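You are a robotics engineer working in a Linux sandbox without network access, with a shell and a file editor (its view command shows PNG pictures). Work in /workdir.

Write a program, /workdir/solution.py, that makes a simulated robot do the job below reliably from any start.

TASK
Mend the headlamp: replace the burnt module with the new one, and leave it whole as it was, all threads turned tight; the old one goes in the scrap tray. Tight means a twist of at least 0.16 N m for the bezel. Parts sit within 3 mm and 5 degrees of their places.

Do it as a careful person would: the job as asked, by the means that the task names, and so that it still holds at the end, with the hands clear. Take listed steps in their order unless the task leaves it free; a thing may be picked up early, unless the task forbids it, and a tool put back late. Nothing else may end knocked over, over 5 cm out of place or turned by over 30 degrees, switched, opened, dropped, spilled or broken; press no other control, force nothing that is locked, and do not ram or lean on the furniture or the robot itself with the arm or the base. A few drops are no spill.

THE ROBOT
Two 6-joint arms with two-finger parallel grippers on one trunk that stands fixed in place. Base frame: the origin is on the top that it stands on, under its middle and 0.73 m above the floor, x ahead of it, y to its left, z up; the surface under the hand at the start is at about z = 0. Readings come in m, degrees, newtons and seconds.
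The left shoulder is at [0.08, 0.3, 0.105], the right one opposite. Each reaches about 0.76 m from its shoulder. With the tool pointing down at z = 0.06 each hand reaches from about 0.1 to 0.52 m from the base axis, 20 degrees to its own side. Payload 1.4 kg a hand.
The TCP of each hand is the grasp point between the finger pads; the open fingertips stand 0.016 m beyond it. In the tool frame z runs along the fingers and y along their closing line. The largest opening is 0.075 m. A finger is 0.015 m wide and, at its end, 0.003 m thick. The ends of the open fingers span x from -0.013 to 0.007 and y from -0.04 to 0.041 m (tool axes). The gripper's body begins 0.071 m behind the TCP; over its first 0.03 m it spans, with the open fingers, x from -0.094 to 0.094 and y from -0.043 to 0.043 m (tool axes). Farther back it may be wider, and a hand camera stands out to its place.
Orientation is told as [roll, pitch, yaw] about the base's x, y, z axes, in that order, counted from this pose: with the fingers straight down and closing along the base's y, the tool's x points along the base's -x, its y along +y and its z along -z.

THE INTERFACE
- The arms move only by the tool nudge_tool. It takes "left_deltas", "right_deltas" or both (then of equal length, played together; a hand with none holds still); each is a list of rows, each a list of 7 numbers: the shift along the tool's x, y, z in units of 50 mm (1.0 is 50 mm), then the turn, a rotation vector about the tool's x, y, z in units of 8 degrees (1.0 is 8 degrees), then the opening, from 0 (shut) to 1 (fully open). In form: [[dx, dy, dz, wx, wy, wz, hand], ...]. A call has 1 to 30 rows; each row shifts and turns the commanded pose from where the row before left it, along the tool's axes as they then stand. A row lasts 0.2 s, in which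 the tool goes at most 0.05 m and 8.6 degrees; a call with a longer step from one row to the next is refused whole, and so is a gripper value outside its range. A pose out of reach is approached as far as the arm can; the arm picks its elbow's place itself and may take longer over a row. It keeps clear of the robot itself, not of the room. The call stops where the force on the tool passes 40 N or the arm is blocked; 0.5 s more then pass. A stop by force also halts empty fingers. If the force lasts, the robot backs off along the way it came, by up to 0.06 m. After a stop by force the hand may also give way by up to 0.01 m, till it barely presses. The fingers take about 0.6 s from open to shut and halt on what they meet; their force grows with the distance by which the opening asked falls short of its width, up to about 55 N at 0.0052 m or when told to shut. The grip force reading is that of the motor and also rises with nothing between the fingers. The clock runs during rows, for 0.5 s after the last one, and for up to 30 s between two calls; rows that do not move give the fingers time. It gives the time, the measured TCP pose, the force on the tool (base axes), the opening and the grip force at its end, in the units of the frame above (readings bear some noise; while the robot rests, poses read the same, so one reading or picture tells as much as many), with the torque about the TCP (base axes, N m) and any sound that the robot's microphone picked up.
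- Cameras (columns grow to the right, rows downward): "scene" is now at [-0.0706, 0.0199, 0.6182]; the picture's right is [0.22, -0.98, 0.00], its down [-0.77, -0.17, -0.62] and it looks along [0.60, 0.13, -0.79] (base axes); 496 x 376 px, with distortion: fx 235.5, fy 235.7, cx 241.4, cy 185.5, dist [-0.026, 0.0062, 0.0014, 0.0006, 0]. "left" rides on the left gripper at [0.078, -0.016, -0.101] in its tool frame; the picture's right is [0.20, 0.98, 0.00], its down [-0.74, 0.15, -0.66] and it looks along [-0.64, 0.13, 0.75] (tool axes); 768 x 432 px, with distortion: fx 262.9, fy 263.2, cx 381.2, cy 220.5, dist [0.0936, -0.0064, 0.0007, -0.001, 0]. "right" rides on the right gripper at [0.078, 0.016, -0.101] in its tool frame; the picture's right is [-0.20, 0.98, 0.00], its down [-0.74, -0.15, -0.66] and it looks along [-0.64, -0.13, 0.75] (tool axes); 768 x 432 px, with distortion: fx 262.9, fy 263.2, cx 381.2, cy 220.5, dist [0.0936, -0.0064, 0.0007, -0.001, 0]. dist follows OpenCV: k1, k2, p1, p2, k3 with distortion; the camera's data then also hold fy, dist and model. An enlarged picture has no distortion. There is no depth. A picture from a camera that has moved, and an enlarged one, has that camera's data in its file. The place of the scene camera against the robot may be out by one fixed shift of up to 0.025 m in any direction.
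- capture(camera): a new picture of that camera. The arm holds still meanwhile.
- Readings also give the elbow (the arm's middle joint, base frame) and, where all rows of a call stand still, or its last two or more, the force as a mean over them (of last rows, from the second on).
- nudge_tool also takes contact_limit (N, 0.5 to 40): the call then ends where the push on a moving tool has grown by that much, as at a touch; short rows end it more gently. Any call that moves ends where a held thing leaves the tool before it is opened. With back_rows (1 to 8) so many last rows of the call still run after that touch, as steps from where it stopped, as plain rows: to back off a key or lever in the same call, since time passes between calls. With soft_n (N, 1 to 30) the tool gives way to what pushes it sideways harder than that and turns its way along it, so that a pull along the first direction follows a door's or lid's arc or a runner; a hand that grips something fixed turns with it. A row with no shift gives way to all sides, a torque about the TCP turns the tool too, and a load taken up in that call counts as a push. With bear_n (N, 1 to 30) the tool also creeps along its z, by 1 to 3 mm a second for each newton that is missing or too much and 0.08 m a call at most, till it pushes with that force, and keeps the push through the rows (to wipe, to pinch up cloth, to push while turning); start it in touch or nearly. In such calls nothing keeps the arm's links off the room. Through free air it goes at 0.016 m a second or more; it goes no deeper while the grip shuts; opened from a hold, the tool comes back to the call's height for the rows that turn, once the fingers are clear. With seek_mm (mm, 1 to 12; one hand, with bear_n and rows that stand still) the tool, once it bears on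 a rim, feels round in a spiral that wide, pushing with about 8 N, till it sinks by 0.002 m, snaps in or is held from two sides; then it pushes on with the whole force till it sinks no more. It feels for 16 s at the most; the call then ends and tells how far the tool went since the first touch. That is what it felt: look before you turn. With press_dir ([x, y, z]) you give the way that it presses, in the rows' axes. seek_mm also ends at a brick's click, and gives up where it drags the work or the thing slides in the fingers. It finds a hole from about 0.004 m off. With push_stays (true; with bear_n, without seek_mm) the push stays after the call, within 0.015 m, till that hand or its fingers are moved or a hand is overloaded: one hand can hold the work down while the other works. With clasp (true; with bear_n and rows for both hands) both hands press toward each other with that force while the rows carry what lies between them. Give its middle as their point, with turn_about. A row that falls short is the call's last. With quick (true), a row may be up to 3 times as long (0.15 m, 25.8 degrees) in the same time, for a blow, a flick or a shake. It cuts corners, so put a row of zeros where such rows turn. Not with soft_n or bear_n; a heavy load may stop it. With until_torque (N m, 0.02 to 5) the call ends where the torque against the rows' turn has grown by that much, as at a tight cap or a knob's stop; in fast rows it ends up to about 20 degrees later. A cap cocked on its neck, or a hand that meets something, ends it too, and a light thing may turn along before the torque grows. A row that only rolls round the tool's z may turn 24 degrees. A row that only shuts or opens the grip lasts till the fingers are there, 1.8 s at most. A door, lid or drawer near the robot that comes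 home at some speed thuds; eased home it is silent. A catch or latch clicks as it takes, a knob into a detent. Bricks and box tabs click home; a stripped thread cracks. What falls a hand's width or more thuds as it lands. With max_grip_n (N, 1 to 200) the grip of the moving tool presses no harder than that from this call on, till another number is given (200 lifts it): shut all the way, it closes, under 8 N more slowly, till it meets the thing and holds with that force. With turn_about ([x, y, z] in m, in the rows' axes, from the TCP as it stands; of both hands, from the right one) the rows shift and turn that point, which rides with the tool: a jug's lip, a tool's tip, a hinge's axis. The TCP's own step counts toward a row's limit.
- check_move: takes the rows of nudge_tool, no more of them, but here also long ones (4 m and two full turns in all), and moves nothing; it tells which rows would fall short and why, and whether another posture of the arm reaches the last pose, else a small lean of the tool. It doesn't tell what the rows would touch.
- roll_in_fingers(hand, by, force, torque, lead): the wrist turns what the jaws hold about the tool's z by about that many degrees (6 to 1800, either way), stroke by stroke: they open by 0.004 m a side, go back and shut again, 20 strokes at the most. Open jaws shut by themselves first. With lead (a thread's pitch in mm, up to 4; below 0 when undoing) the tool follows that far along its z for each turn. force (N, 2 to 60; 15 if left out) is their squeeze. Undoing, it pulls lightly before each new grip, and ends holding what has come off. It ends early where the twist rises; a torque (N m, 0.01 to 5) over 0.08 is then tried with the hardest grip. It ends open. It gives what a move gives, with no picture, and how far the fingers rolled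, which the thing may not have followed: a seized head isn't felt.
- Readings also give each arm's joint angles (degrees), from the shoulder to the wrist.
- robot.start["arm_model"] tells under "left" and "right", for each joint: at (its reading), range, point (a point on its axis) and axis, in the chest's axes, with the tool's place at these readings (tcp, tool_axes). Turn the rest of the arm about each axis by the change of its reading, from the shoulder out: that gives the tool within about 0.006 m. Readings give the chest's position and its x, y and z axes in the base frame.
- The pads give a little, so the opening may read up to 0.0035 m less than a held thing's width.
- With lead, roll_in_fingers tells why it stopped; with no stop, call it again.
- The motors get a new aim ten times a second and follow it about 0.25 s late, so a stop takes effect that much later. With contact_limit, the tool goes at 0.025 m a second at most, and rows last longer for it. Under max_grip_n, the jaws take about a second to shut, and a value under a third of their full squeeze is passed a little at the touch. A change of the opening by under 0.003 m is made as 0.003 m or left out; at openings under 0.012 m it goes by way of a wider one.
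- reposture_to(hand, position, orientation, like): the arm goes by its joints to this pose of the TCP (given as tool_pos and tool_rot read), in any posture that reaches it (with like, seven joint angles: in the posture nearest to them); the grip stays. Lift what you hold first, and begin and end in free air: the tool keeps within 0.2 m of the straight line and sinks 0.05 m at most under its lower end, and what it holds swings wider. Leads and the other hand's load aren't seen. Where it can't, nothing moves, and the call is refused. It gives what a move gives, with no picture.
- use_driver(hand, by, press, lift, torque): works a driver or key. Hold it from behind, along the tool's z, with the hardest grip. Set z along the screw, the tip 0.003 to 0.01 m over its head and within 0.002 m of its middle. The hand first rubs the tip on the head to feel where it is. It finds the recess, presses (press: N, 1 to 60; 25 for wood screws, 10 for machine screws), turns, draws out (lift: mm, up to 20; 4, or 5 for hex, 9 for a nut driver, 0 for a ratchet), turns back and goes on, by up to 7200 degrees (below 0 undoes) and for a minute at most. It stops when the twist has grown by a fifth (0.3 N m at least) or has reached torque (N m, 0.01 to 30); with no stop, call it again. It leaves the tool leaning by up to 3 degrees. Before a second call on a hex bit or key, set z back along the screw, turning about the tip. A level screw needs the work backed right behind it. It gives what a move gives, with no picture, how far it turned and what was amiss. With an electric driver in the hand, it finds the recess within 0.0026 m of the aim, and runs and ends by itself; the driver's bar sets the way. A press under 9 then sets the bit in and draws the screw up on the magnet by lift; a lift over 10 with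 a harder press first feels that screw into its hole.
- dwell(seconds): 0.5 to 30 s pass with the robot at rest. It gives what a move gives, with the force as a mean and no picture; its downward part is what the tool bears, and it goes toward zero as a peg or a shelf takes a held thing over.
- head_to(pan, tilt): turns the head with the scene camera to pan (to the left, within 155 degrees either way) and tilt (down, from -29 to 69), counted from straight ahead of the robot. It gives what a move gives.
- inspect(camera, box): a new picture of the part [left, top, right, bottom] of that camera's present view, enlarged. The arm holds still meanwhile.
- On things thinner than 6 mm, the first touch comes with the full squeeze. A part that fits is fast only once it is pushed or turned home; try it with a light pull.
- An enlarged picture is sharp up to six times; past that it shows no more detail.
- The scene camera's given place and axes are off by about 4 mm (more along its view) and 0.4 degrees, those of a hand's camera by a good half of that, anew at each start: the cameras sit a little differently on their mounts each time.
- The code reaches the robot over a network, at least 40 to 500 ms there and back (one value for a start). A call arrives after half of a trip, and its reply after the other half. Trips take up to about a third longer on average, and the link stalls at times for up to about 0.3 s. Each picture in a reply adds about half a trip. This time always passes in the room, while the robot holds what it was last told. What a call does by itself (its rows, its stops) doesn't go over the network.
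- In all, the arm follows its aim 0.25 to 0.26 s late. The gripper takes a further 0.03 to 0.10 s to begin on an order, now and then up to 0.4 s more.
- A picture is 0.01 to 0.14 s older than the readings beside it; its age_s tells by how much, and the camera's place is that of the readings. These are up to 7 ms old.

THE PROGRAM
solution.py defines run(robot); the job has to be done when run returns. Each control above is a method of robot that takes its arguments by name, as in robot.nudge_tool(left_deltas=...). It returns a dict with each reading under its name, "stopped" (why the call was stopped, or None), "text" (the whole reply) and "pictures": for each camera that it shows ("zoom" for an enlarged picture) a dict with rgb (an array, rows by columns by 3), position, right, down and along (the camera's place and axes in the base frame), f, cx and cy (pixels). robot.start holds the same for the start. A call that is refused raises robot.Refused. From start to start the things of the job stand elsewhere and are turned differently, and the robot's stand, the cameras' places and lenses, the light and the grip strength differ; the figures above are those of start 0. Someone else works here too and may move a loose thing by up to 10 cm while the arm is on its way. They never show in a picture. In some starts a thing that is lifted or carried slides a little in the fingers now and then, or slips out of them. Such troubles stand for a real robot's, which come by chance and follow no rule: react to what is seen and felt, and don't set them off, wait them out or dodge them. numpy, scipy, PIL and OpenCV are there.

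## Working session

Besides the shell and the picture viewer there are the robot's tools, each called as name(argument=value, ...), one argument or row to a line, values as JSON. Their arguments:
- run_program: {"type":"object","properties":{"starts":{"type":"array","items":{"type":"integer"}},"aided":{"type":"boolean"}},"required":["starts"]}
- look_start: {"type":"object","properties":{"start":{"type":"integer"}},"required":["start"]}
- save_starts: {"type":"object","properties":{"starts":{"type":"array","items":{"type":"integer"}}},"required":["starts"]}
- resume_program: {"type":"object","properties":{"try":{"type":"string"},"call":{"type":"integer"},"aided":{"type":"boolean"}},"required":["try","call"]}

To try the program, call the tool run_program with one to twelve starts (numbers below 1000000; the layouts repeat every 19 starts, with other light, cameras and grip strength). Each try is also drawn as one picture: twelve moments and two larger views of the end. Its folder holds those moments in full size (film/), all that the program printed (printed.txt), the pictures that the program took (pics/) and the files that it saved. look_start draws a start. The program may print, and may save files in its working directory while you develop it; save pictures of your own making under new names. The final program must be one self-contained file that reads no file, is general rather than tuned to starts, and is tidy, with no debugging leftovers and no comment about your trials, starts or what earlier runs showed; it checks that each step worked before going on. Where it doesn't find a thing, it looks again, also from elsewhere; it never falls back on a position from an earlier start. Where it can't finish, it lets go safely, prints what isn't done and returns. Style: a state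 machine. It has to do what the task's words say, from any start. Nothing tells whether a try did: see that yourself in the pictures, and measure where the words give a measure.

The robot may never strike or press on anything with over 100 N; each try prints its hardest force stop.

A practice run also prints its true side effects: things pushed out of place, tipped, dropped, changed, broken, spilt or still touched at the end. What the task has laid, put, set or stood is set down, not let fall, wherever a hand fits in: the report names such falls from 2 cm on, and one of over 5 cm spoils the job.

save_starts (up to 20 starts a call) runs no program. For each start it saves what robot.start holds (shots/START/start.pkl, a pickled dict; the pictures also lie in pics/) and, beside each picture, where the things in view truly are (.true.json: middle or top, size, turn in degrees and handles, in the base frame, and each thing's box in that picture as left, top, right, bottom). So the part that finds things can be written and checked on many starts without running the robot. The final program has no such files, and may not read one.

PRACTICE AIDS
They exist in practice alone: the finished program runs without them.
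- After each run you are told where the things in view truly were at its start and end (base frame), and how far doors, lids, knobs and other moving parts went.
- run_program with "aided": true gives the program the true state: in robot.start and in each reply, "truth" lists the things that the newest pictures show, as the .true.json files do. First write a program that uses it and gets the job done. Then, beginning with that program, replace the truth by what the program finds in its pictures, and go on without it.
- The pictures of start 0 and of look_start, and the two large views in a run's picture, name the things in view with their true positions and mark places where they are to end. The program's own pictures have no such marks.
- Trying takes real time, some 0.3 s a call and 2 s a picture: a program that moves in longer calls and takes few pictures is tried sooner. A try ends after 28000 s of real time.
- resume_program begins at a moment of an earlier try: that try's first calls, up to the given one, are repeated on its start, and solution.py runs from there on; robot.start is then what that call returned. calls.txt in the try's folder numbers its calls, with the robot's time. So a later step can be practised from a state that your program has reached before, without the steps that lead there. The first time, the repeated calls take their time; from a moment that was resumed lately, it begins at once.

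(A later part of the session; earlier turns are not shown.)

```bash
cd /workdir; ls; cat build.py; for f in src/*.py; do echo "=== $f"; cat $f; done
```

```text
__pycache__
an1.py
bfit.py
build.py
col.py
fing.py
fing2.py
fing3.py
fing4.py
fingers.pkl
green.py
kin.py
lamp.py
mont.py
pics
replay1.py
runs
scene.pkl
shots
solution.py
src
start0
t_arm.py
t_cal.py
x2.py
xlib.py
import glob
open('/workdir/lamp.py','w').write(''.join(open(f).read() for f in sorted(glob.glob('/workdir/src/*.py'))).rstrip()+'\n')
=== src/00_head.py
from functools import cached_property

import cv2
import numpy as np
from scipy.spatial.transform import Rotation

EDGE_FLOOR = 0.035
BOARD_HALF = np.array([0.16, 0.24])
BOARD_TOP = 0.012
OPEN_WIDTH = 0.075

# Outlines of the right hand's fingers as its camera sees them, in tool axes with the jaws shut:
# inner root, inner knee, both corners of the tip, outer knee, shoulder. The left hand is the mirror image.
FINGERS = 1e-3 * np.array([
    [[-28.59, 1.65, -22.35], [-0.98, 3.23, 7.0], [5.53, 1.23, 11.63],
     [8.13, -0.83, 12.81], [7.78, -5.96, -14.21], [5.63, -22.85, -47.76]],
    [[-42.54, 0.95, -37.97], [-5.23, -1.75, 0.31], [6.96, -1.06, 10.66],
     [7.78, 1.64, 12.92], [8.34, 6.42, -15.46], [8.45, 23.71, -57.22]]])


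=== src/10_geometry.py
# ---------------------------------------------------------------- geometry

UP = np.array([0.0, 0.0, 1.0])
FINGERS_DOWN = np.diag([-1.0, 1.0, -1.0])


def turn(vector):
    """Rotation matrix of a rotation vector."""
    return cv2.Rodrigues(np.asarray(vector, float))[0]


def turn_vector(matrix):
    return Rotation.from_matrix(matrix).as_rotvec()


def frame(axes=np.eye(3), origin=(0, 0, 0)):
    result = np.eye(4)
    result[:3, :3], result[:3, 3] = axes, origin
    return result


def nudge_frame(six):
    """Frame for three small turns and three shifts."""
    return frame(turn(six[:3]), six[3:6])


def apply(pose, points):
    return np.asarray(points) @ pose[:3, :3].T + pose[:3, 3]


def unit(vectors):
    vectors = np.asarray(vectors, float)
    return vectors / (np.linalg.norm(vectors, axis=-1, keepdims=True) + 1e-12)


def square_up(axes):
    left, _, right = np.linalg.svd(axes)
    return left @ right


def distance(a, b):
    """Distance in plan view."""
    return float(np.hypot(a[0] - b[0], a[1] - b[1]))


def at_height(point, z):
    return np.array([point[0], point[1], z])


class Chain:
    """Kinematics of one arm in the base frame; angles in radians."""

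    def __init__(self, start, side):
        model = start["arm_model"][side]
        joints = [i for i, axis in enumerate(model["axis"]) if np.any(axis)]
        chest = frame(square_up(np.transpose(start["chest axes"])), start["chest position"])
        self.home = np.radians(model["at"])[joints]
        self.limits = np.radians(model["range"])[joints]
        self.points = apply(chest, np.array(model["point"])[joints])
        self.axes = unit(np.array(model["axis"])[joints]) @ chest[:3, :3].T
        self.tool = chest @ frame(square_up(np.transpose(model["tool_axes"])), model["tcp"])

    def walk(self, angles):
        pose, points, axes = np.eye(4), [], []
        for point, axis, angle in zip(self.points, self.axes, angles - self.home):
            points.append(apply(pose, point))
            axes.append(pose[:3, :3] @ axis)
            spin = turn(axis * angle)
            pose = pose @ frame(spin, point - spin @ point)
        return pose @ self.tool, np.array(points), np.array(axes)

    def forward(self, angles):
        return self.walk(angles)[0]

    def inverse(self, goal, angles):
        """Joint angles near the given ones that reach the goal, or None."""
        angles = np.array(angles)
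        for _ in range(40):
            pose, points, axes = self.walk(angles)
            miss = np.r_[goal[:3, 3] - pose[:3, 3], 0.2 * turn_vector(goal[:3, :3] @ pose[:3, :3].T)]
            if np.abs(miss).max() < 2e-6:
                return angles
            slope = np.vstack([np.cross(axes, pose[:3, 3] - points).T, 0.2 * axes.T])
            step = np.linalg.solve(slope.T @ slope + 1e-6 * np.eye(6), slope.T @ miss)
            angles += step / max(1.0, np.abs(step).max() / 0.3)
        return None


def robust_fit(misses, start, mean, information, scale, rounds=3):
    """Gauss-Newton fit of pixel misses with a Gaussian prior; misses far over scale count little.

    Returns the parameters, their information matrix and the misses left.
    """
    values = np.array(start, float)
    for _ in range(rounds):
        miss = misses(values)
        slope = np.stack([(misses(values + 1e-6 * e) - miss) / 1e-6 for e in np.eye(len(values))], 1)
        weight = 1 / (2 * scale * (1 + (miss / scale) ** 2)) ** 2
        total = information + (slope.T * weight) @ slope
        values -= np.linalg.solve(total, slope.T @ (weight * miss) + information @ (values - mean))
    return values, total, misses(values)


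def grid(*ranges):
    """All points of a grid, given (half width, step) for each axis."""
    axes = [np.arange(-half, half + step / 2, step) for half, step in ranges]
    return np.stack(np.meshgrid(*axes), -1).reshape(-1, len(ranges))


def spread(*sigmas):
    """Information matrix of independent errors."""
    return np.diag(1 / np.hstack(sigmas).astype(float) ** 2)


=== src/20_view.py
# ---------------------------------------------------------------- pictures

class View:
    """A picture with its lens and its pose (camera to world)."""

    def __init__(self, picture):
        self.rgb = np.asarray(picture["rgb"], np.float32)
        self.height, self.width = self.rgb.shape[:2]
        self.focal = np.array([picture["f"], picture.get("fy", picture["f"])])
        self.centre = np.array([picture["cx"], picture["cy"]])
        self.lens = np.array(picture.get("dist", np.zeros(5)), float)
        axes = np.stack([picture["right"], picture["down"], picture["along"]], 1)
        self.told = frame(square_up(axes), picture["position"])
        self.pose = self.told
        self.hidden = np.zeros((self.height, self.width), np.uint8)

    def local(self, points, pose=None):
        pose = self.pose if pose is None else pose
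        return (np.asarray(points) - pose[:3, 3]) @ pose[:3, :3]

    def project(self, points, pose=None):
        local = self.local(points, pose)
        flat = np.clip(local[..., :2] / np.maximum(local[..., 2:], 1e-3), -2.5, 2.5)
        x, y = flat[..., 0], flat[..., 1]
        k1, k2, p1, p2, k3 = self.lens
        r2 = np.minimum(x * x + y * y, 6.0)
        gain = 1 + r2 * (k1 + r2 * (k2 + r2 * k3))
        bent = np.stack([x * gain + 2 * p1 * x * y + p2 * (r2 + 2 * x * x),
                         y * gain + 2 * p2 * x * y + p1 * (r2 + 2 * y * y)], -1)
        return bent * self.focal + self.centre

    def rays(self, pixels):
        """Directions of pixels in the camera's own axes."""
        flat = (np.reshape(pixels, (-1, 1, 2)) - self.centre) / self.focal
        flat = cv2.undistortPointsIter(flat, np.eye(3), self.lens, None, None, (cv2.TERM_CRITERIA_COUNT, 20, 0))
        return np.c_[flat[:, 0], np.ones(len(flat))]

    def on_plane(self, rays, z, pose=None):
        pose = self.pose if pose is None else pose
        rays = rays @ pose[:3, :3].T
        return pose[:3, 3] + rays * (z - pose[2, 3]) / np.minimum(rays[:, 2:], -1e-3)

    def pixels_per_metre(self, point):
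        return self.focal[0] / max(self.local(point)[2], 0.02)

    def shows(self, pixels, margin=3):
        """Which pixels lie in the picture and are not known to be covered."""
        x, y = np.moveaxis(np.round(pixels).astype(int), -1, 0)
        inside = (x >= margin) & (x < self.width - margin) & (y >= margin) & (y < self.height - margin)
        return inside & (self.hidden[np.clip(y, 0, self.height - 1), np.clip(x, 0, self.width - 1)] == 0)

    def hide(self, points, margin):
        """Marks the convex outline of the points, grown by a margin in metres, as covered."""
        hull = cv2.convexHull(np.round(self.project(points)).astype(np.int32))
        grow = int(np.ceil(2 * margin * self.pixels_per_metre(np.mean(points, 0))))
        cv2.fillConvexPoly(self.hidden, hull, 1)
        cv2.polylines(self.hidden, [hull], True, 1, max(1, grow))

    @staticmethod
    def sample(image, pixels):
        flat = np.asarray(pixels, np.float32).reshape(-1, pixels.shape[-2], 2)
        parts = [cv2.remap(image, flat[i:i + 30000], None, cv2.INTER_LINEAR, borderMode=cv2.BORDER_REPLICATE)
                 for i in range(0, len(flat), 30000)]
        return np.concatenate(parts).reshape(*pixels.shape[:-1], -1)

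    @cached_property
    def tones(self):
        """Log brightness, redness and yellowness: edges in them outlast shadows."""
        red, green, blue = np.log(cv2.GaussianBlur(self.rgb, (0, 0), 0.8) + 20).transpose(2, 0, 1)
        return np.dstack([(red + 2 * green + blue) / 4, 1.5 * (red - green), green - blue])

    @cached_property
    def slopes(self):
        blurred = cv2.GaussianBlur(self.tones, (0, 0), 1.0)
        return [cv2.Sobel(blurred, cv2.CV_32F, dx, 1 - dx, scale=0.5) for dx in (1, 0)]

    @cached_property
    def board(self):
        """Mask of the green board."""
        green = cv2.GaussianBlur(self.tones[..., 2] - self.tones[..., 1], (0, 0), 1.5)
        mask = (green > np.percentile(green, 98) - 0.09).astype(np.uint8)
        _, labels, stats, _ = cv2.connectedComponentsWithStats(cv2.morphologyEx(mask, cv2.MORPH_OPEN, np.ones((3, 3))))
        large = stats[:, cv2.CC_STAT_AREA] > 0.002 * mask.size
        large[0] = False
        return large[labels]

    @cached_property
    def rim(self):
        """Rays through the board's rim, and rays one pixel farther out."""
        mask = self.board.astype(np.uint8)
        contours = cv2.findContours(mask, cv2.RETR_EXTERNAL, cv2.CHAIN_APPROX_NONE)[0]
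        if not contours:
            return np.zeros((2, 0, 3))
        pixels = np.vstack([contour[::3, 0] for contour in contours]).astype(float)
        flat = (self.rays(pixels)[:, :2] * self.focal).astype(np.float32)
        hull = cv2.convexHull(flat)
        outermost = np.array([cv2.pointPolygonTest(hull, point, True) < 3.5 for point in flat.tolist()])
        pixels = pixels[outermost & self.shows(pixels, 6)]
        if len(pixels) < 10:
            return np.zeros((2, 0, 3))
        soft = cv2.GaussianBlur(mask.astype(np.float32), (0, 0), 3)
        slope = np.dstack([cv2.Sobel(soft, cv2.CV_32F, dx, 1 - dx) for dx in (1, 0)])
        normals = -unit(self.sample(slope, pixels))
        green = cv2.GaussianBlur(self.rgb @ np.float32([-0.015, 0.025, -0.01]), (0, 0), 0.8)
        pixels, clear = self.edges(pixels, normals, 3, -1, green)
        return np.array([self.rays(pixels), self.rays(pixels + normals)])[:, clear]

    def rim_misses(self, pose):
        """How many pixels each rim point lies outside the board as seen from the pose."""
        here, beyond = (np.max(np.abs(self.on_plane(rays, BOARD_TOP, pose)[:, :2]) - BOARD_HALF, 1)
                        for rays in self.rim)
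        return here / np.maximum(np.abs(beyond - here), 0.7 * (pose[2, 3] - BOARD_TOP) / self.focal[0])

    def normals(self, points, ways, pose=None):
        """Pixels of outline points and the picture's normals there, from (tangent, outward) pairs in space."""
        pixels = self.project(points, pose)
        along = unit(self.project(points + 1e-4 * ways[..., 0, :], pose) - pixels)
        normals = along[..., ::-1] * [1, -1]
        side = np.sum((self.project(points + 1e-4 * ways[..., 1, :], pose) - pixels) * normals, -1, keepdims=True)
        return pixels, np.where(side < 0, -normals, normals)

    def support(self, pixels, normals, rising):
        """How well candidate outlines (candidates x points x 2) lie on edges, from 0 to 1."""
        dx, dy = (self.sample(slope, pixels) for slope in self.slopes)
        across = dx * normals[..., :1] + dy * normals[..., 1:]
        along = dx * normals[..., 1:] - dy * normals[..., :1]
        strength = np.maximum(np.linalg.norm(across, axis=-1) - np.linalg.norm(along, axis=-1), 0)
        shown = self.shows(pixels)
        merit = shown * (across[..., 0] * rising >= 0) * strength / (strength + 2 * EDGE_FLOOR)
        return merit.sum(-1) / np.maximum(shown.sum(-1), 0.5 * shown.shape[-1])

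    def edges(self, pixels, normals, reach, rising, image=None):
        """Finds the edge across each normal; rising is +1, -1 or 0 for an outside brighter, darker or either.

        Returns the edge pixels and which of them are clear.
        """
        image = self.tones if image is None else image
        steps = np.arange(-reach - 1.5, reach + 1.6, 0.5)
        lines = pixels[:, None] + normals[:, None] * steps[:, None]
        beside = normals[:, None, ::-1] * [1, -1]
        profile = sum(self.sample(image, lines + k * beside) for k in (-1.5, 0, 1.5)) / 3
        change = profile[:, 4:] - profile[:, :-4]
        strength = np.linalg.norm(change, axis=2)
        steps = steps[3:-3]
        before, here, after = strength[:, :-2], strength[:, 1:-1], strength[:, 2:]
        peak = (here >= before) & (here > after) & (change[:, 1:-1, 0] * np.reshape(rising, (-1, 1)) >= 0)
        merit = peak * np.sqrt(here) * np.exp(-0.5 * (steps / (0.7 * reach)) ** 2)
        rows, best = np.arange(len(pixels)), merit.argmax(1)
        a, b, c = before[rows, best], here[rows, best], after[rows, best]
        offset = steps[best] + 0.25 * np.clip((a - c) / (a - 2 * b + c - 1e-9), -1, 1)
        clear = peak[rows, best] & (b > EDGE_FLOOR) & self.shows(pixels)
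        return pixels + normals * offset[:, None], clear


=== src/30_calib.py
# ---------------------------------------------------------------- where the cameras and hands truly are

def settle_on_rim(view, pose_of, mean, information):
    """Fits the parameters behind a camera's pose to the board's rim; None if the rim does not bear it out."""
    if view.rim.shape[1] < 25:
        return None
    values = mean
    for scale in (40, 15, 5, 1.5, 0.5):
        values, total, miss = robust_fit(lambda x: view.rim_misses(pose_of(x)), values, mean, information, scale)
    if np.mean(np.abs(miss) < 1) < 0.5 or (values - mean) @ information @ (values - mean) > 60:
        return None
    return values, total


def find_board(view):
    """Places the scene camera in the world, whose frame is the board's; returns the base's pose or None."""
    if view.rim.shape[1] < 25:
        return None
    rim = view.on_plane(view.rim[0], BOARD_TOP, view.told)[:, :2]
    middle, sides, angle = cv2.minAreaRect(rim.astype(np.float32))
    if np.abs(np.sort(sides) / BOARD_HALF / 2 - 1).max() > 0.2:
        return None
    yaw = np.radians((angle + (90 if sides[0] > sides[1] else 0) + 90) % 180 - 90)
    base = np.linalg.inv(frame(turn(yaw * UP), at_height(middle, 0)))
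    fit = settle_on_rim(view, lambda x: base @ view.told @ nudge_frame(x), np.zeros(6), spread([0.02] * 3, [0.02] * 3))
    if fit is None:
        return None
    view.pose = base @ view.told @ nudge_frame(fit[0])
    return base


def finger_corners(side, width):
    corners = FINGERS + np.array([[[0, -width / 2, 0]], [[0, width / 2, 0]]])
    return corners * [1, 1 if side == "right" else -1, 1]


def find_mount(view, side, nominal):
    """The hand camera's pose in tool axes, from the outline of the open fingers; None if they are unclear."""
    points, ways = [], []
    for corners in finger_corners(side, OPEN_WIDTH):
        away = np.array([0, np.sign(corners[0, 1]), 0])
        for a, b, count, outward in zip(corners, corners[1:], (10, 3, 1, 6, 12), (-away, -away, [1, 0, 1], away, away)):
            points += [a + (b - a) * (0.08 + 0.84 * (i + 0.5) / count) for i in range(count)]
            ways += [[unit(b - a), outward]] * count
    points, ways = np.array(points), np.array(ways)
    shifts = grid((0.005, 0.001), (0.005, 0.001), (0.009, 0.001))
    pixels = view.project(points - (shifts @ nominal[:3, :3].T)[:, None], nominal)
    support = view.support(pixels, view.normals(points, ways, nominal)[1], 1)
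    values = np.r_[0, 0, 0, shifts[support.argmax()]]
    for reach in (3, 2):
        pixels, normals = view.normals(points, ways, nominal @ nudge_frame(values))
        found, clear = view.edges(pixels, normals, reach, 1)
        values, _, miss = robust_fit(
            lambda x: np.sum((view.project(points, nominal @ nudge_frame(x)) - found) * normals, 1)[clear],
            values, np.zeros(6), spread([0.003] * 3, 0.0015, 0.0015, 0.003), reach / 5)
    return nominal @ nudge_frame(values) if np.sum(np.abs(miss) < 0.6) > 0.6 * len(points) else None


class Calibration:
    """Maps an arm's read joint angles to its tool's true pose, learning from each sight of the board.

    Parameters: lasting joint offsets, the joints' play at the moment, and the base's pose.
    """

    PLAY = np.radians([0.2, 0.12, 0.12, 0.12, 0.12, 0.15])
    DRIFT = np.radians(0.04)

    def __init__(self, chain, base):
        self.chain, self.base = chain, base
        self.values = np.zeros(18)
        self.covariance = np.linalg.inv(spread(np.radians([2, 2, 2, 3, 3, 3]), self.PLAY,
                                               0.002, 0.002, 0.015, 0.02, 0.02, 0.002))

    def tool(self, angles, values=None):
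        values = self.values if values is None else values
        return self.base @ nudge_frame(values[12:]) @ self.chain.forward(angles + values[:6] + values[6:12])

    def angles(self, goal, seed):
        """Read joint angles that put the tool at the goal, or None."""
        offsets = self.values[:6] + self.values[6:12]
        found = self.chain.inverse(np.linalg.inv(self.base @ nudge_frame(self.values[12:])) @ goal, seed + offsets)
        return None if found is None else found - offsets

    def learn(self, view, angles, mount):
        mean, covariance = self.values.copy(), self.covariance.copy()
        mean[6:12] = covariance[6:12] = covariance[:, 6:12] = 0
        covariance += np.diag(np.r_[[self.DRIFT] * 6, self.PLAY, np.zeros(6)] ** 2)
        fit = settle_on_rim(view, lambda x: self.tool(angles, x) @ mount, mean, np.linalg.inv(covariance))
        if fit is not None:
            self.values, self.covariance = fit[0], np.linalg.inv(fit[1])
        return fit is not None
```

```bash
cd /workdir; cat x2.py; echo ======; cat xlib.py; echo ======; cat t_arm.py; echo =====; cat t_cal.py; echo ====; cat mont.py; ls runs
```

```text
from xlib import *
from bfit import *
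from kin import fk,J
import bfit
def ik(m,P,R,q0):
    f=lambda q:np.r_[(fk(m,q)[0]-P),0.2*torv(fk(m,q)[1]@R.T)]
    return least_squares(f,q0,method='lm').x
def fit2(c,B,x,rngs=(8,4,3),prior=(0.01,0.003)):
    rgb=cv2.GaussianBlur(c['rgb'].astype(np.float32),(0,0),0.7)
    g=(rgb[...,1]-rgb[...,0]); H,W=g.shape
    P,N,T,I=board_pts(B); x0=x.copy()
    for rng in rngs:
        d=moved(c,x); z=(P-d['position'])@d['along']
        u=proj(d,P); t=proj(d,P+T*.001)-u; t/=np.linalg.norm(t,axis=1)[:,None]; n=np.stack([t[:,1],-t[:,0]],1)
        n*=np.sign(((proj(d,P+N*.001)-u)*n).sum(1))[:,None]
        ok=(z>.03)&(np.linalg.norm(P-d['position'],axis=1)<z*2.2)&(u[:,0]>3)&(u[:,0]<W-4)&(u[:,1]>3)&(u[:,1]<H-4)
        s=np.arange(-rng-3,rng+3.01,.5)
        pts=u[:,None]+n[:,None]*s[None,:,None]
        pr=map_coordinates(g,[pts[...,1],pts[...,0]],order=1,mode='nearest')
        G=map_coordinates(rgb[...,1],[pts[...,1],pts[...,0]],order=1,mode='nearest')
        sc=(pr[:,4:-8]-pr[:,8:-4])
        ins=pr[:,:-12]/(G[:,:-12]+5); outs=pr[:,12:]/(G[:,12:]+5)
        sc=np.where((ins>-0.01)&(outs<-0.15),sc,0)
        k=sc.argmax(1); ok&=sc.max(1)>10
        k=np.clip(k,1,sc.shape[1]-2); r=np.arange(len(k)); a,b,cc=sc[r,k-1],sc[r,k],sc[r,k+1]
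        off=s[k+6]+0.5*np.clip(0.5*(a-cc)/(a-2*b+cc-1e-9),-1,1)
        m=u+n*off[:,None]
        f=lambda x:np.r_[((proj(moved(c,x),P[ok])-m[ok])*n[ok]).sum(1),(x-x0)[:3]/prior[0]*.3,(x-x0)[3:]/prior[1]*.3]
        sol=least_squares(f,x,loss='soft_l1',f_scale=max(.4,rng/6),x_scale=[1,1,1,.2,.2,.2]); x=sol.x
    res=f(x)[:-6]
    return x,np.median(abs(res)),np.bincount(I[ok][abs(res)<1],minlength=4)
class VArm(Arm):
    def __init__(s,robot,side,B,state=None):
        super().__init__(robot,side); s.B=np.array(B); s.m=pickle.load(open('/workdir/shots/0/start.pkl','rb'))['arm_model'][side]
        s.dq=np.zeros(6); s.seen=False
        if state: s.__dict__.update(state)
    def state(s): return {k:getattr(s,k) for k in ('cp','cR','open','dq','seen')}
    def qr(s): return ik(s.m,s.p,s.R,s.q[J])
    def true(s): return fk(s.m,s.qr()+s.dq)
    def look(s,tag='pic'):
        c=s.pic(tag); P,R=s.true(); w=torv(R@s.R.T)
        x=np.r_[w,P+rv(w)@(c['position']-s.p)-c['position']]
        if s.seen: x,r,n=fit2(c,s.B,x)
        else: x,r,n,_=fit(c,s.B)
        s.seen=True
        P2=c['position']+x[3:]+rv(x[:3])@(s.p-c['position']);R2=rv(x[:3])@s.R
        q=s.qr(); s.dq=ik(s.m,P2,R2,q)-q
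        LOG[-1]['x']=x
        out('look',np.round(P2*1000,1),np.round(R2rpy(R2),2),'jump',np.round((P2-P)*1000,1),'dq',np.round(s.dq,2),round(r,2),n)
        s.c=moved(c,x); s.c0=c; s.x=x
        return s.c
    def aim(s,P,R):
        return fk(s.m,ik(s.m,np.array(P),R,s.qr())-s.dq)
    def to(s,P,R,k=0,**kw):
        p,Rr=s.aim(P,R); r=s.go(p,Rr,**kw)
        if k: s.settle(p,Rr,k)
        return r
    def servo(s,P,R,k=2):
        for i in range(k):
            s.look(); s.settle(*s.aim(P,R),2)
    def zoom(s,P,half=0.045,tag='z'):
        u=proj(s.c,P)[0]; h=half*s.c['f']/((np.array(P)-s.c['position'])@s.c['along']); h=max(h,36)
        r=s.robot.inspect(camera=s.side,box=[int(max(0,u[0]-h*16/9)),int(max(0,u[1]-h)),int(min(768,u[0]+h*16/9)),int(min(432,u[1]+h))]); log(tag,r,x=s.x)
    def grip(s,o,**kw):
        s.open=o; return s.go(s.cp,tag='grip',hold=2,**kw)
def scene(robot,P,half=0.05,c=None):
    c=c or pickle.load(open('/workdir/scene.pkl','rb'))
    u=proj(c,P)[0]; h=max(31,half*c['f']/((np.array(P)-c['position'])@c['along']))
    r=robot.inspect(camera='scene',box=[int(u[0]-h*1.32),int(u[1]-h),int(u[0]+h*1.32),int(u[1]+h)]); log('sz',r)
    for t in r.get('truth',[]):
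        if 'foot_top_z' in t and 'switch' not in t['name'] and 'board' not in t['name'] and 'leaf' not in t['name']: out('   T',t['name'],t['centre'],t['size'],t['yaw'],t['tilt'],t['foot_top_z'])
def note(r): out('  |'.join(l for l in r['text'].split('\n') if not l.startswith(('left_','right_','chest','head','clock'))))
def jgo(a,Q,tag='j',hold=0,opens=None,**kw):
    rows=[];cp,cR=a.cp,a.cR
    for i,q in enumerate(np.atleast_2d(Q)):
        P,R=fk(a.m,q); u,_,vt=np.linalg.svd(R); R=u@vt
        if opens is not None: a.open=opens[i]
        rows.append([float(v) for v in (*(cR.T@(P-cp)/.05),*(np.degrees(torv(cR.T@R))/8),a.open)]); cp,cR=P,R
    rows+=[[0,0,0,0,0,0,a.open]]*hold
    r=a.robot.nudge_tool(**{a.side+'_deltas':rows},**kw); a.cp,a.cR=cp,cR; a.read(r); log(tag,r,cp=cp,cR=cR,side=a.side,qc=np.array(q))
    return r
BAND=np.array([.2,.7,.55,.4,.25,.35]); SG=np.array([1,1,-1,1,1,1])
DITH=[2.2,-1.9,1.6,-1.4,1.25,-1.1,1.0,-.9,.8,-.7,0]
class JArm(VArm):
    def __init__(s,robot,side,B,state=None):
        super().__init__(robot,side,B); s.bias=np.zeros(6)
        if 'arm_model' in robot.start: s.m=robot.start['arm_model'][side]
        s.qc=s.qr(); s.cp,s.cR=fk(s.m,s.qc)
        if state: s.__dict__.update(state)
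    def state(s): return {k:getattr(s,k) for k in ('cp','cR','open','dq','seen','bias','qc','m')}
    def qt(s,P,R,q=None): return ik(s.m,np.array(P),R,(s.qc if q is None else q)+s.dq)-s.dq
    def run(s,Q,tag='run',ff=True,**kw):
        Q=np.array(Q); V=np.diff(np.vstack([s.qc,Q]),axis=0)
        C=Q-s.bias+(BAND*np.clip(V/0.08,-1,1) if ff else 0)
        for i in range(0,len(C),28):
            r=jgo(s,C[i:i+28],tag=tag,**kw)
            if r['stopped'] or 'reach' in r['text']: note(r)
            if r['stopped']: break
        s.qc=Q[-1]; s.show(tag); return r
    def line(s,P,R,step=.025,turn=7,**kw):
        P0,R0_=fk(s.m,s.qc+s.dq); w=torv(R0_.T@R); P=np.array(P)
        n=int(max(1,np.ceil(np.linalg.norm(P-P0)/step),np.ceil(np.degrees(np.linalg.norm(w))/turn)))
        Q=[];q=s.qc
        for i in range(1,n+1): q=s.qt(P0+(P-P0)*i/n,R0_@rv(w*i/n),q);Q.append(q)
        return s.run(Q,**kw)
    def spin(s,P,a0,a1,dz=0,turn=6,**kw):
        n=int(np.ceil(abs(a1-a0)/turn));Q=[];q=s.qc
        for i in range(1,n+1): q=s.qt(np.array(P)+[0,0,dz*i/n],down(s.side,P,0,a0+(a1-a0)*i/n),q);Q.append(q)
        return s.run(Q,**kw)
    def dither(s,P,R):
        q=s.qt(P,R); s.run([q+SG*BAND*x for x in DITH],tag='dith',ff=False); s.bias+=0.6*(s.qr()-q); out('bias',np.round(s.bias,2))
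    def show(s,tag):
        r=s.r; P,R=s.true()
        out(f"{tag} t={r['clock']} stop={r['stopped']} true={np.round(P*1000,1)} {np.round(R2rpy(R),1)} q={s.q[J]} F={s.F} T={s.T} w={s.w} g={r[s.side+'_gripper_force']}")
        if 'sound' in r['text'] or 'hear' in r['text']: note(r)
    def grip(s,o,**kw):
        s.open=o; r=s.robot.nudge_tool(**{s.side+'_deltas':[[0,0,0,0,0,0,o]]},**kw); s.read(r); log('grip',r); s.show('grip'); return r
    def truth(s,*names):
        r=s.robot.inspect(camera=s.side,box=[200,50,560,250]); log('tz',r)
        for t in r.get('truth',[]):
            if 'foot_top_z' in t and 'switch' not in t['name'] and 'board' not in t['name'] and 'leaf' not in t['name'] and 'tray' not in t['name'] and (not names or any(n in t['name'] for n in names)): out('   T',t['name'],t['centre'],t['size'],t['yaw'],t['tilt'],t['foot_top_z'])
def restore(robot,side,B,run,DQ,bias,opening=1.0):
    """Arm whose command is that of the logged call at the resumed moment."""
    L=pickle.load(open(f'/workdir/runs/{run}/log.pkl','rb')); t=robot.start['clock']
    l=[l for l in L if 'cp' in l and l.get('side')==side and l['clock']<=t+0.01][-1]
    m=pickle.load(open('/workdir/runs/009_start6/state.pkl','rb'))['m']
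    a=JArm(robot,side,B,dict(m=m,cp=l['cp'],cR=l['cR'],dq=np.array(DQ),bias=np.array(bias),seen=True,open=opening))
    a.qc=a.qr(); return a
def where(a,name):
    r=a.robot.inspect(camera=a.side,box=[150,0,620,264]); log('tz',r)
    for t in r.get('truth',[]):
        if t['name']==name and 'centre' in t:
            out('   W',t['name'],t['centre'],t['yaw'],t['tilt'],t.get('foot_top_z')); return np.array(t['centre'])
======
import numpy as np, pickle, time
from scipy.spatial.transform import Rotation as Rot
R0=np.diag([-1.,1,-1])
def rpy2R(r): return Rot.from_euler('xyz',r,degrees=True).as_matrix()@R0
def R2rpy(R): return Rot.from_matrix(R@R0).as_euler('xyz',degrees=True)
def rv(v): return Rot.from_rotvec(v).as_matrix()
def torv(R): return Rot.from_matrix(R).as_rotvec()
SH={'left':np.array([.06,.3]),'right':np.array([.06,-.3])}
def down(side,p,lean=0,spin=0):
    d=np.array(p[:2])-SH[side]
    return rpy2R([0,-lean,np.degrees(np.arctan2(d[1],d[0]))])@rv([0,0,np.radians(spin)])
LOG=[]
def log(tag,r,**kw):
    d={k:v for k,v in r.items() if k!='pictures'}
    d['pictures']={c:{a:b for a,b in p.items()} for c,p in r.get('pictures',{}).items()}
    d['tag']=tag; d.update(kw); LOG.append(d)
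def save(): pickle.dump(LOG,open('log.pkl','wb'))
class Arm:
    def __init__(s,robot,side):
        s.robot=robot; s.side=side; s.read(robot.start); s.cp=s.p.copy(); s.cR=s.R.copy(); s.open=1.0
    def read(s,r):
        s.r=r; s.p=np.array(r[s.side+'_tool_pos']); s.R=rpy2R(r[s.side+'_tool_rot'])
        s.q=np.array(r[s.side+'_joint angles']); s.F=np.array(r[s.side+'_wrist_force']); s.T=np.array(r[s.side+'_ft_torque']); s.w=r[s.side+'_gripper_width']
    def rows(s,p,R,step=0.03,turn=7,n=None):
        p=np.array(p,float); w=torv(s.cR.T@R)
        if n is None: n=int(max(1,np.ceil(np.linalg.norm(p-s.cp)/step),np.ceil(np.degrees(np.linalg.norm(w))/turn)))
        rows=[]
        for i in range(n):
            Ri=s.cR@rv(w*i/n)
            rows.append([*(Ri.T@(p-s.cp)/n/0.05),*(np.degrees(w)/n/8),s.open])
        return [[float(x) for x in r] for r in rows]
    def show(s,tag):
        r=s.r
        out(f"{tag} t={r['clock']} stop={r['stopped']} p={np.round(s.p*1000,1)} e={np.round((s.p-s.cp)*1000,1)} er={np.round(np.degrees(torv(s.R@s.cR.T)),2)} q={s.q[[0,1,3,4,5,6]]} F={s.F} T={s.T} w={s.w} g={r[s.side+'_gripper_force']}")
    def go(s,p,R=None,tag='go',step=0.03,turn=7,n=None,hold=0,**kw):
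        if R is None: R=s.cR
        rows=s.rows(p,R,step,turn,n)+[[0,0,0,0,0,0,s.open]]*hold
        r=s.robot.nudge_tool(**{s.side+'_deltas':rows},**kw)
        s.cp=np.array(p,float); s.cR=R; s.read(r); log(tag,r,cp=s.cp.copy(),cR=s.cR.copy(),side=s.side); s.show(tag)
        return r
    def settle(s,p,R,k=3,tag='fix'):
        for i in range(k):
            s.go(s.cp+(p-s.p),R@s.R.T@s.cR,tag=tag)
    def pic(s,tag='pic'):
        r=s.robot.capture(camera=s.side); log(tag,r,q=s.q.copy(),p=s.p.copy(),R=s.R.copy(),side=s.side); return r['pictures'][s.side]
def proj(c,P):
    P=np.atleast_2d(P)-c['position']; x=P@c['right']/(P@c['along']); y=P@c['down']/(P@c['along'])
    if 'dist' in c:
        k1,k2,p1,p2,k3=c['dist']; r2=x*x+y*y; g=1+k1*r2+k2*r2*r2+k3*r2**3
        x,y=x*g+2*p1*x*y+p2*(r2+2*x*x), y*g+p1*(r2+2*y*y)+2*p2*x*y
    return np.stack([c['cx']+c['f']*x,c['cy']+c.get('fy',c['f'])*y],1)
np.set_printoptions(suppress=True,linewidth=200)
def out(*a):
    with open('dbg.txt','a') as f: print(*a,file=f)
======
from t_cal import *
import lamp,sys
J=[0,1,3,4,5,6]
def setup(n):
    S=pickle.load(open(f'/workdir/shots/{n}/start.pkl','rb')); B=find_board(View(S['pictures']['scene'])); C={};M={}
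    for side in ('right','left'):
        h=View(S['pictures'][side]); M[side]=find_mount(h,side,np.linalg.inv(toolpose(S,side))@h.told); C[side]=Calibration(Chain(S,side),B)
    return S,C,M
def angles(c,l): return c.chain.inverse(frame(l['R'],l['p']),np.radians(l['q'][J]))
if __name__=='__main__':
  for run,n in (('004_start4',4),('004_start7',7),('012_start4',4)):
    S,C,M=setup(n); T=truth(n); data=[]
    for l in pickle.load(open(f'runs/{run}/log.pkl','rb')):
        if l['tag'] in('pic','fing'):
            s=l['side']; c=C[s]; v=View(l['pictures'][s]); q=angles(c,l); p0=c.tool(q); t0=time.time()
            ok=c.learn(v,q,M[s]); p1=c.tool(q); m=v.rim_misses(p1@M[s]) if v.rim.shape[1] else np.zeros(1)
            J_=np.stack([(c.tool(q,c.values+1e-6*e)[:3,3]-p1[:3,3])/1e-6 for e in np.eye(18)],1)
            if len(sys.argv)<2: print(s[0],ok,np.round(np.degrees(q)).astype(int),'jump',(p1-p0)[:3,3]*1000,round(np.degrees(np.linalg.norm(turn_vector(p1[:3,:3]@p0[:3,:3].T))),2),'sd',np.sqrt(np.diag(J_@c.covariance@J_.T))*1000,len(m),round(np.median(abs(m)),2),round(np.mean(abs(m)<1),2),'play',np.degrees(c.values[6:12]),round(time.time()-t0,2))
            if ok: data.append((s,v,q,p1@M[s]))
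    for s in C:
        c=C[s]; print(run,s,'dq',np.degrees(c.values[:6]),'board',(np.linalg.inv(c.base@nudge_frame(c.values[12:]))[:3,3]-[*T['headlamp board']['centre'][:2],0])*1000)
    # half sizes
    from scipy.optimize import least_squares
    for s in C:
        D=[d for d in data if d[0]==s]; c=C[s]
        def f(x):
            lamp.BOARD_HALF=np.array([.16,.24])+x[18:20]; r=[]
            for i,(s_,v,q,p) in enumerate(D):
                y=c.values+x[:18]; y[6:12]=x[20+6*i:26+6*i]; m=v.rim_misses(c.tool(q,y)@M[s])[::3]; r+=[np.sign(m)*np.sqrt(np.log1p((m/.5)**2))*.5,y[6:12]/c.PLAY]
            return np.concatenate(r+[x[:18]/.02])
        o=least_squares(f,np.zeros(20+6*len(D)),x_scale=1e-3,max_nfev=8); print('  half',o.x[18:20]*1000,'play sd',np.degrees(o.x[20:].reshape(-1,6).std(0)),'base z',(c.values[17]+o.x[17])*1000); lamp.BOARD_HALF=np.array([.16,.24])
=====
from lamp import *
import pickle,glob,json,time
from xlib import rpy2R
from mont import mont
np.set_printoptions(suppress=True,linewidth=200,precision=2)
def truth(n): return {t['name']:t for c in ('right','left','scene') for t in json.load(open(glob.glob(f'/workdir/shots/{n}/pics/*{c}.true.json')[0]))['things'] if 'centre' in t}
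def toolpose(r,side): return frame(rpy2R(r[side+'_tool_rot']),r[side+'_tool_pos'])
if __name__=='__main__':
  V,X=pickle.load(open('fingers.pkl','rb'))
  for n in [*range(19),*range(100,120)]:
    S=pickle.load(open(f'shots/{n}/start.pkl','rb')); t0=time.time()
    v=View(S['pictures']['scene']); B=find_board(v); T=truth(n)
    if B is None: print(n,'NO BOARD',v.rim.shape); continue
    c=np.linalg.inv(B); m=v.rim_misses(v.pose)
    cam=v.pose[:3,3]+[*T['headlamp board']['centre'][:2],0]-v.told[:3,3]
    o=[]
    for side in ('right','left'):
        h=View(S['pictures'][side]); nom=np.linalg.inv(toolpose(S,side))@h.told; M=find_mount(h,side,nom)
        o.append(None if M is None else np.round(M[:3,3]*1000,1))
    print(n,(c[:2,3]-T['headlamp board']['centre'][:2])*1000,round(np.degrees(turn_vector(c[:3,:3])[2]),2),'cam',cam*1000,len(m),round(np.median(abs(m)),2),round(np.mean(abs(m)<1),2),o,round(time.time()-t0,2))
====
import sys
from PIL import Image
def mont(fs,out,cols=2,scale=1.0):
    ims=[Image.open(f).convert('RGB') if isinstance(f,str) else Image.fromarray(f) for f in fs]
    if scale!=1: ims=[i.resize((int(i.width*scale),int(i.height*scale)),Image.LANCZOS) for i in ims]
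    W=max(i.width for i in ims);H=max(i.height for i in ims)
    m=Image.new('RGB',(W*cols,H*((len(ims)+cols-1)//cols)))
    for i,im in enumerate(ims): m.paste(im,((i%cols)*W,(i//cols)*H))
    m.save(out)
if __name__=='__main__':
    mont(sys.argv[3:],'/workdir/pics/m.png',int(sys.argv[1]),float(sys.argv[2]))
002_start6
003_start6
004_start4
004_start7
005_start6
006_start6
007_start2
007_start6
008_start6
009_start6
010_start6
011_start6
012_start4
014_start6
015_start6
016_start6
017_start6
018_start6
```

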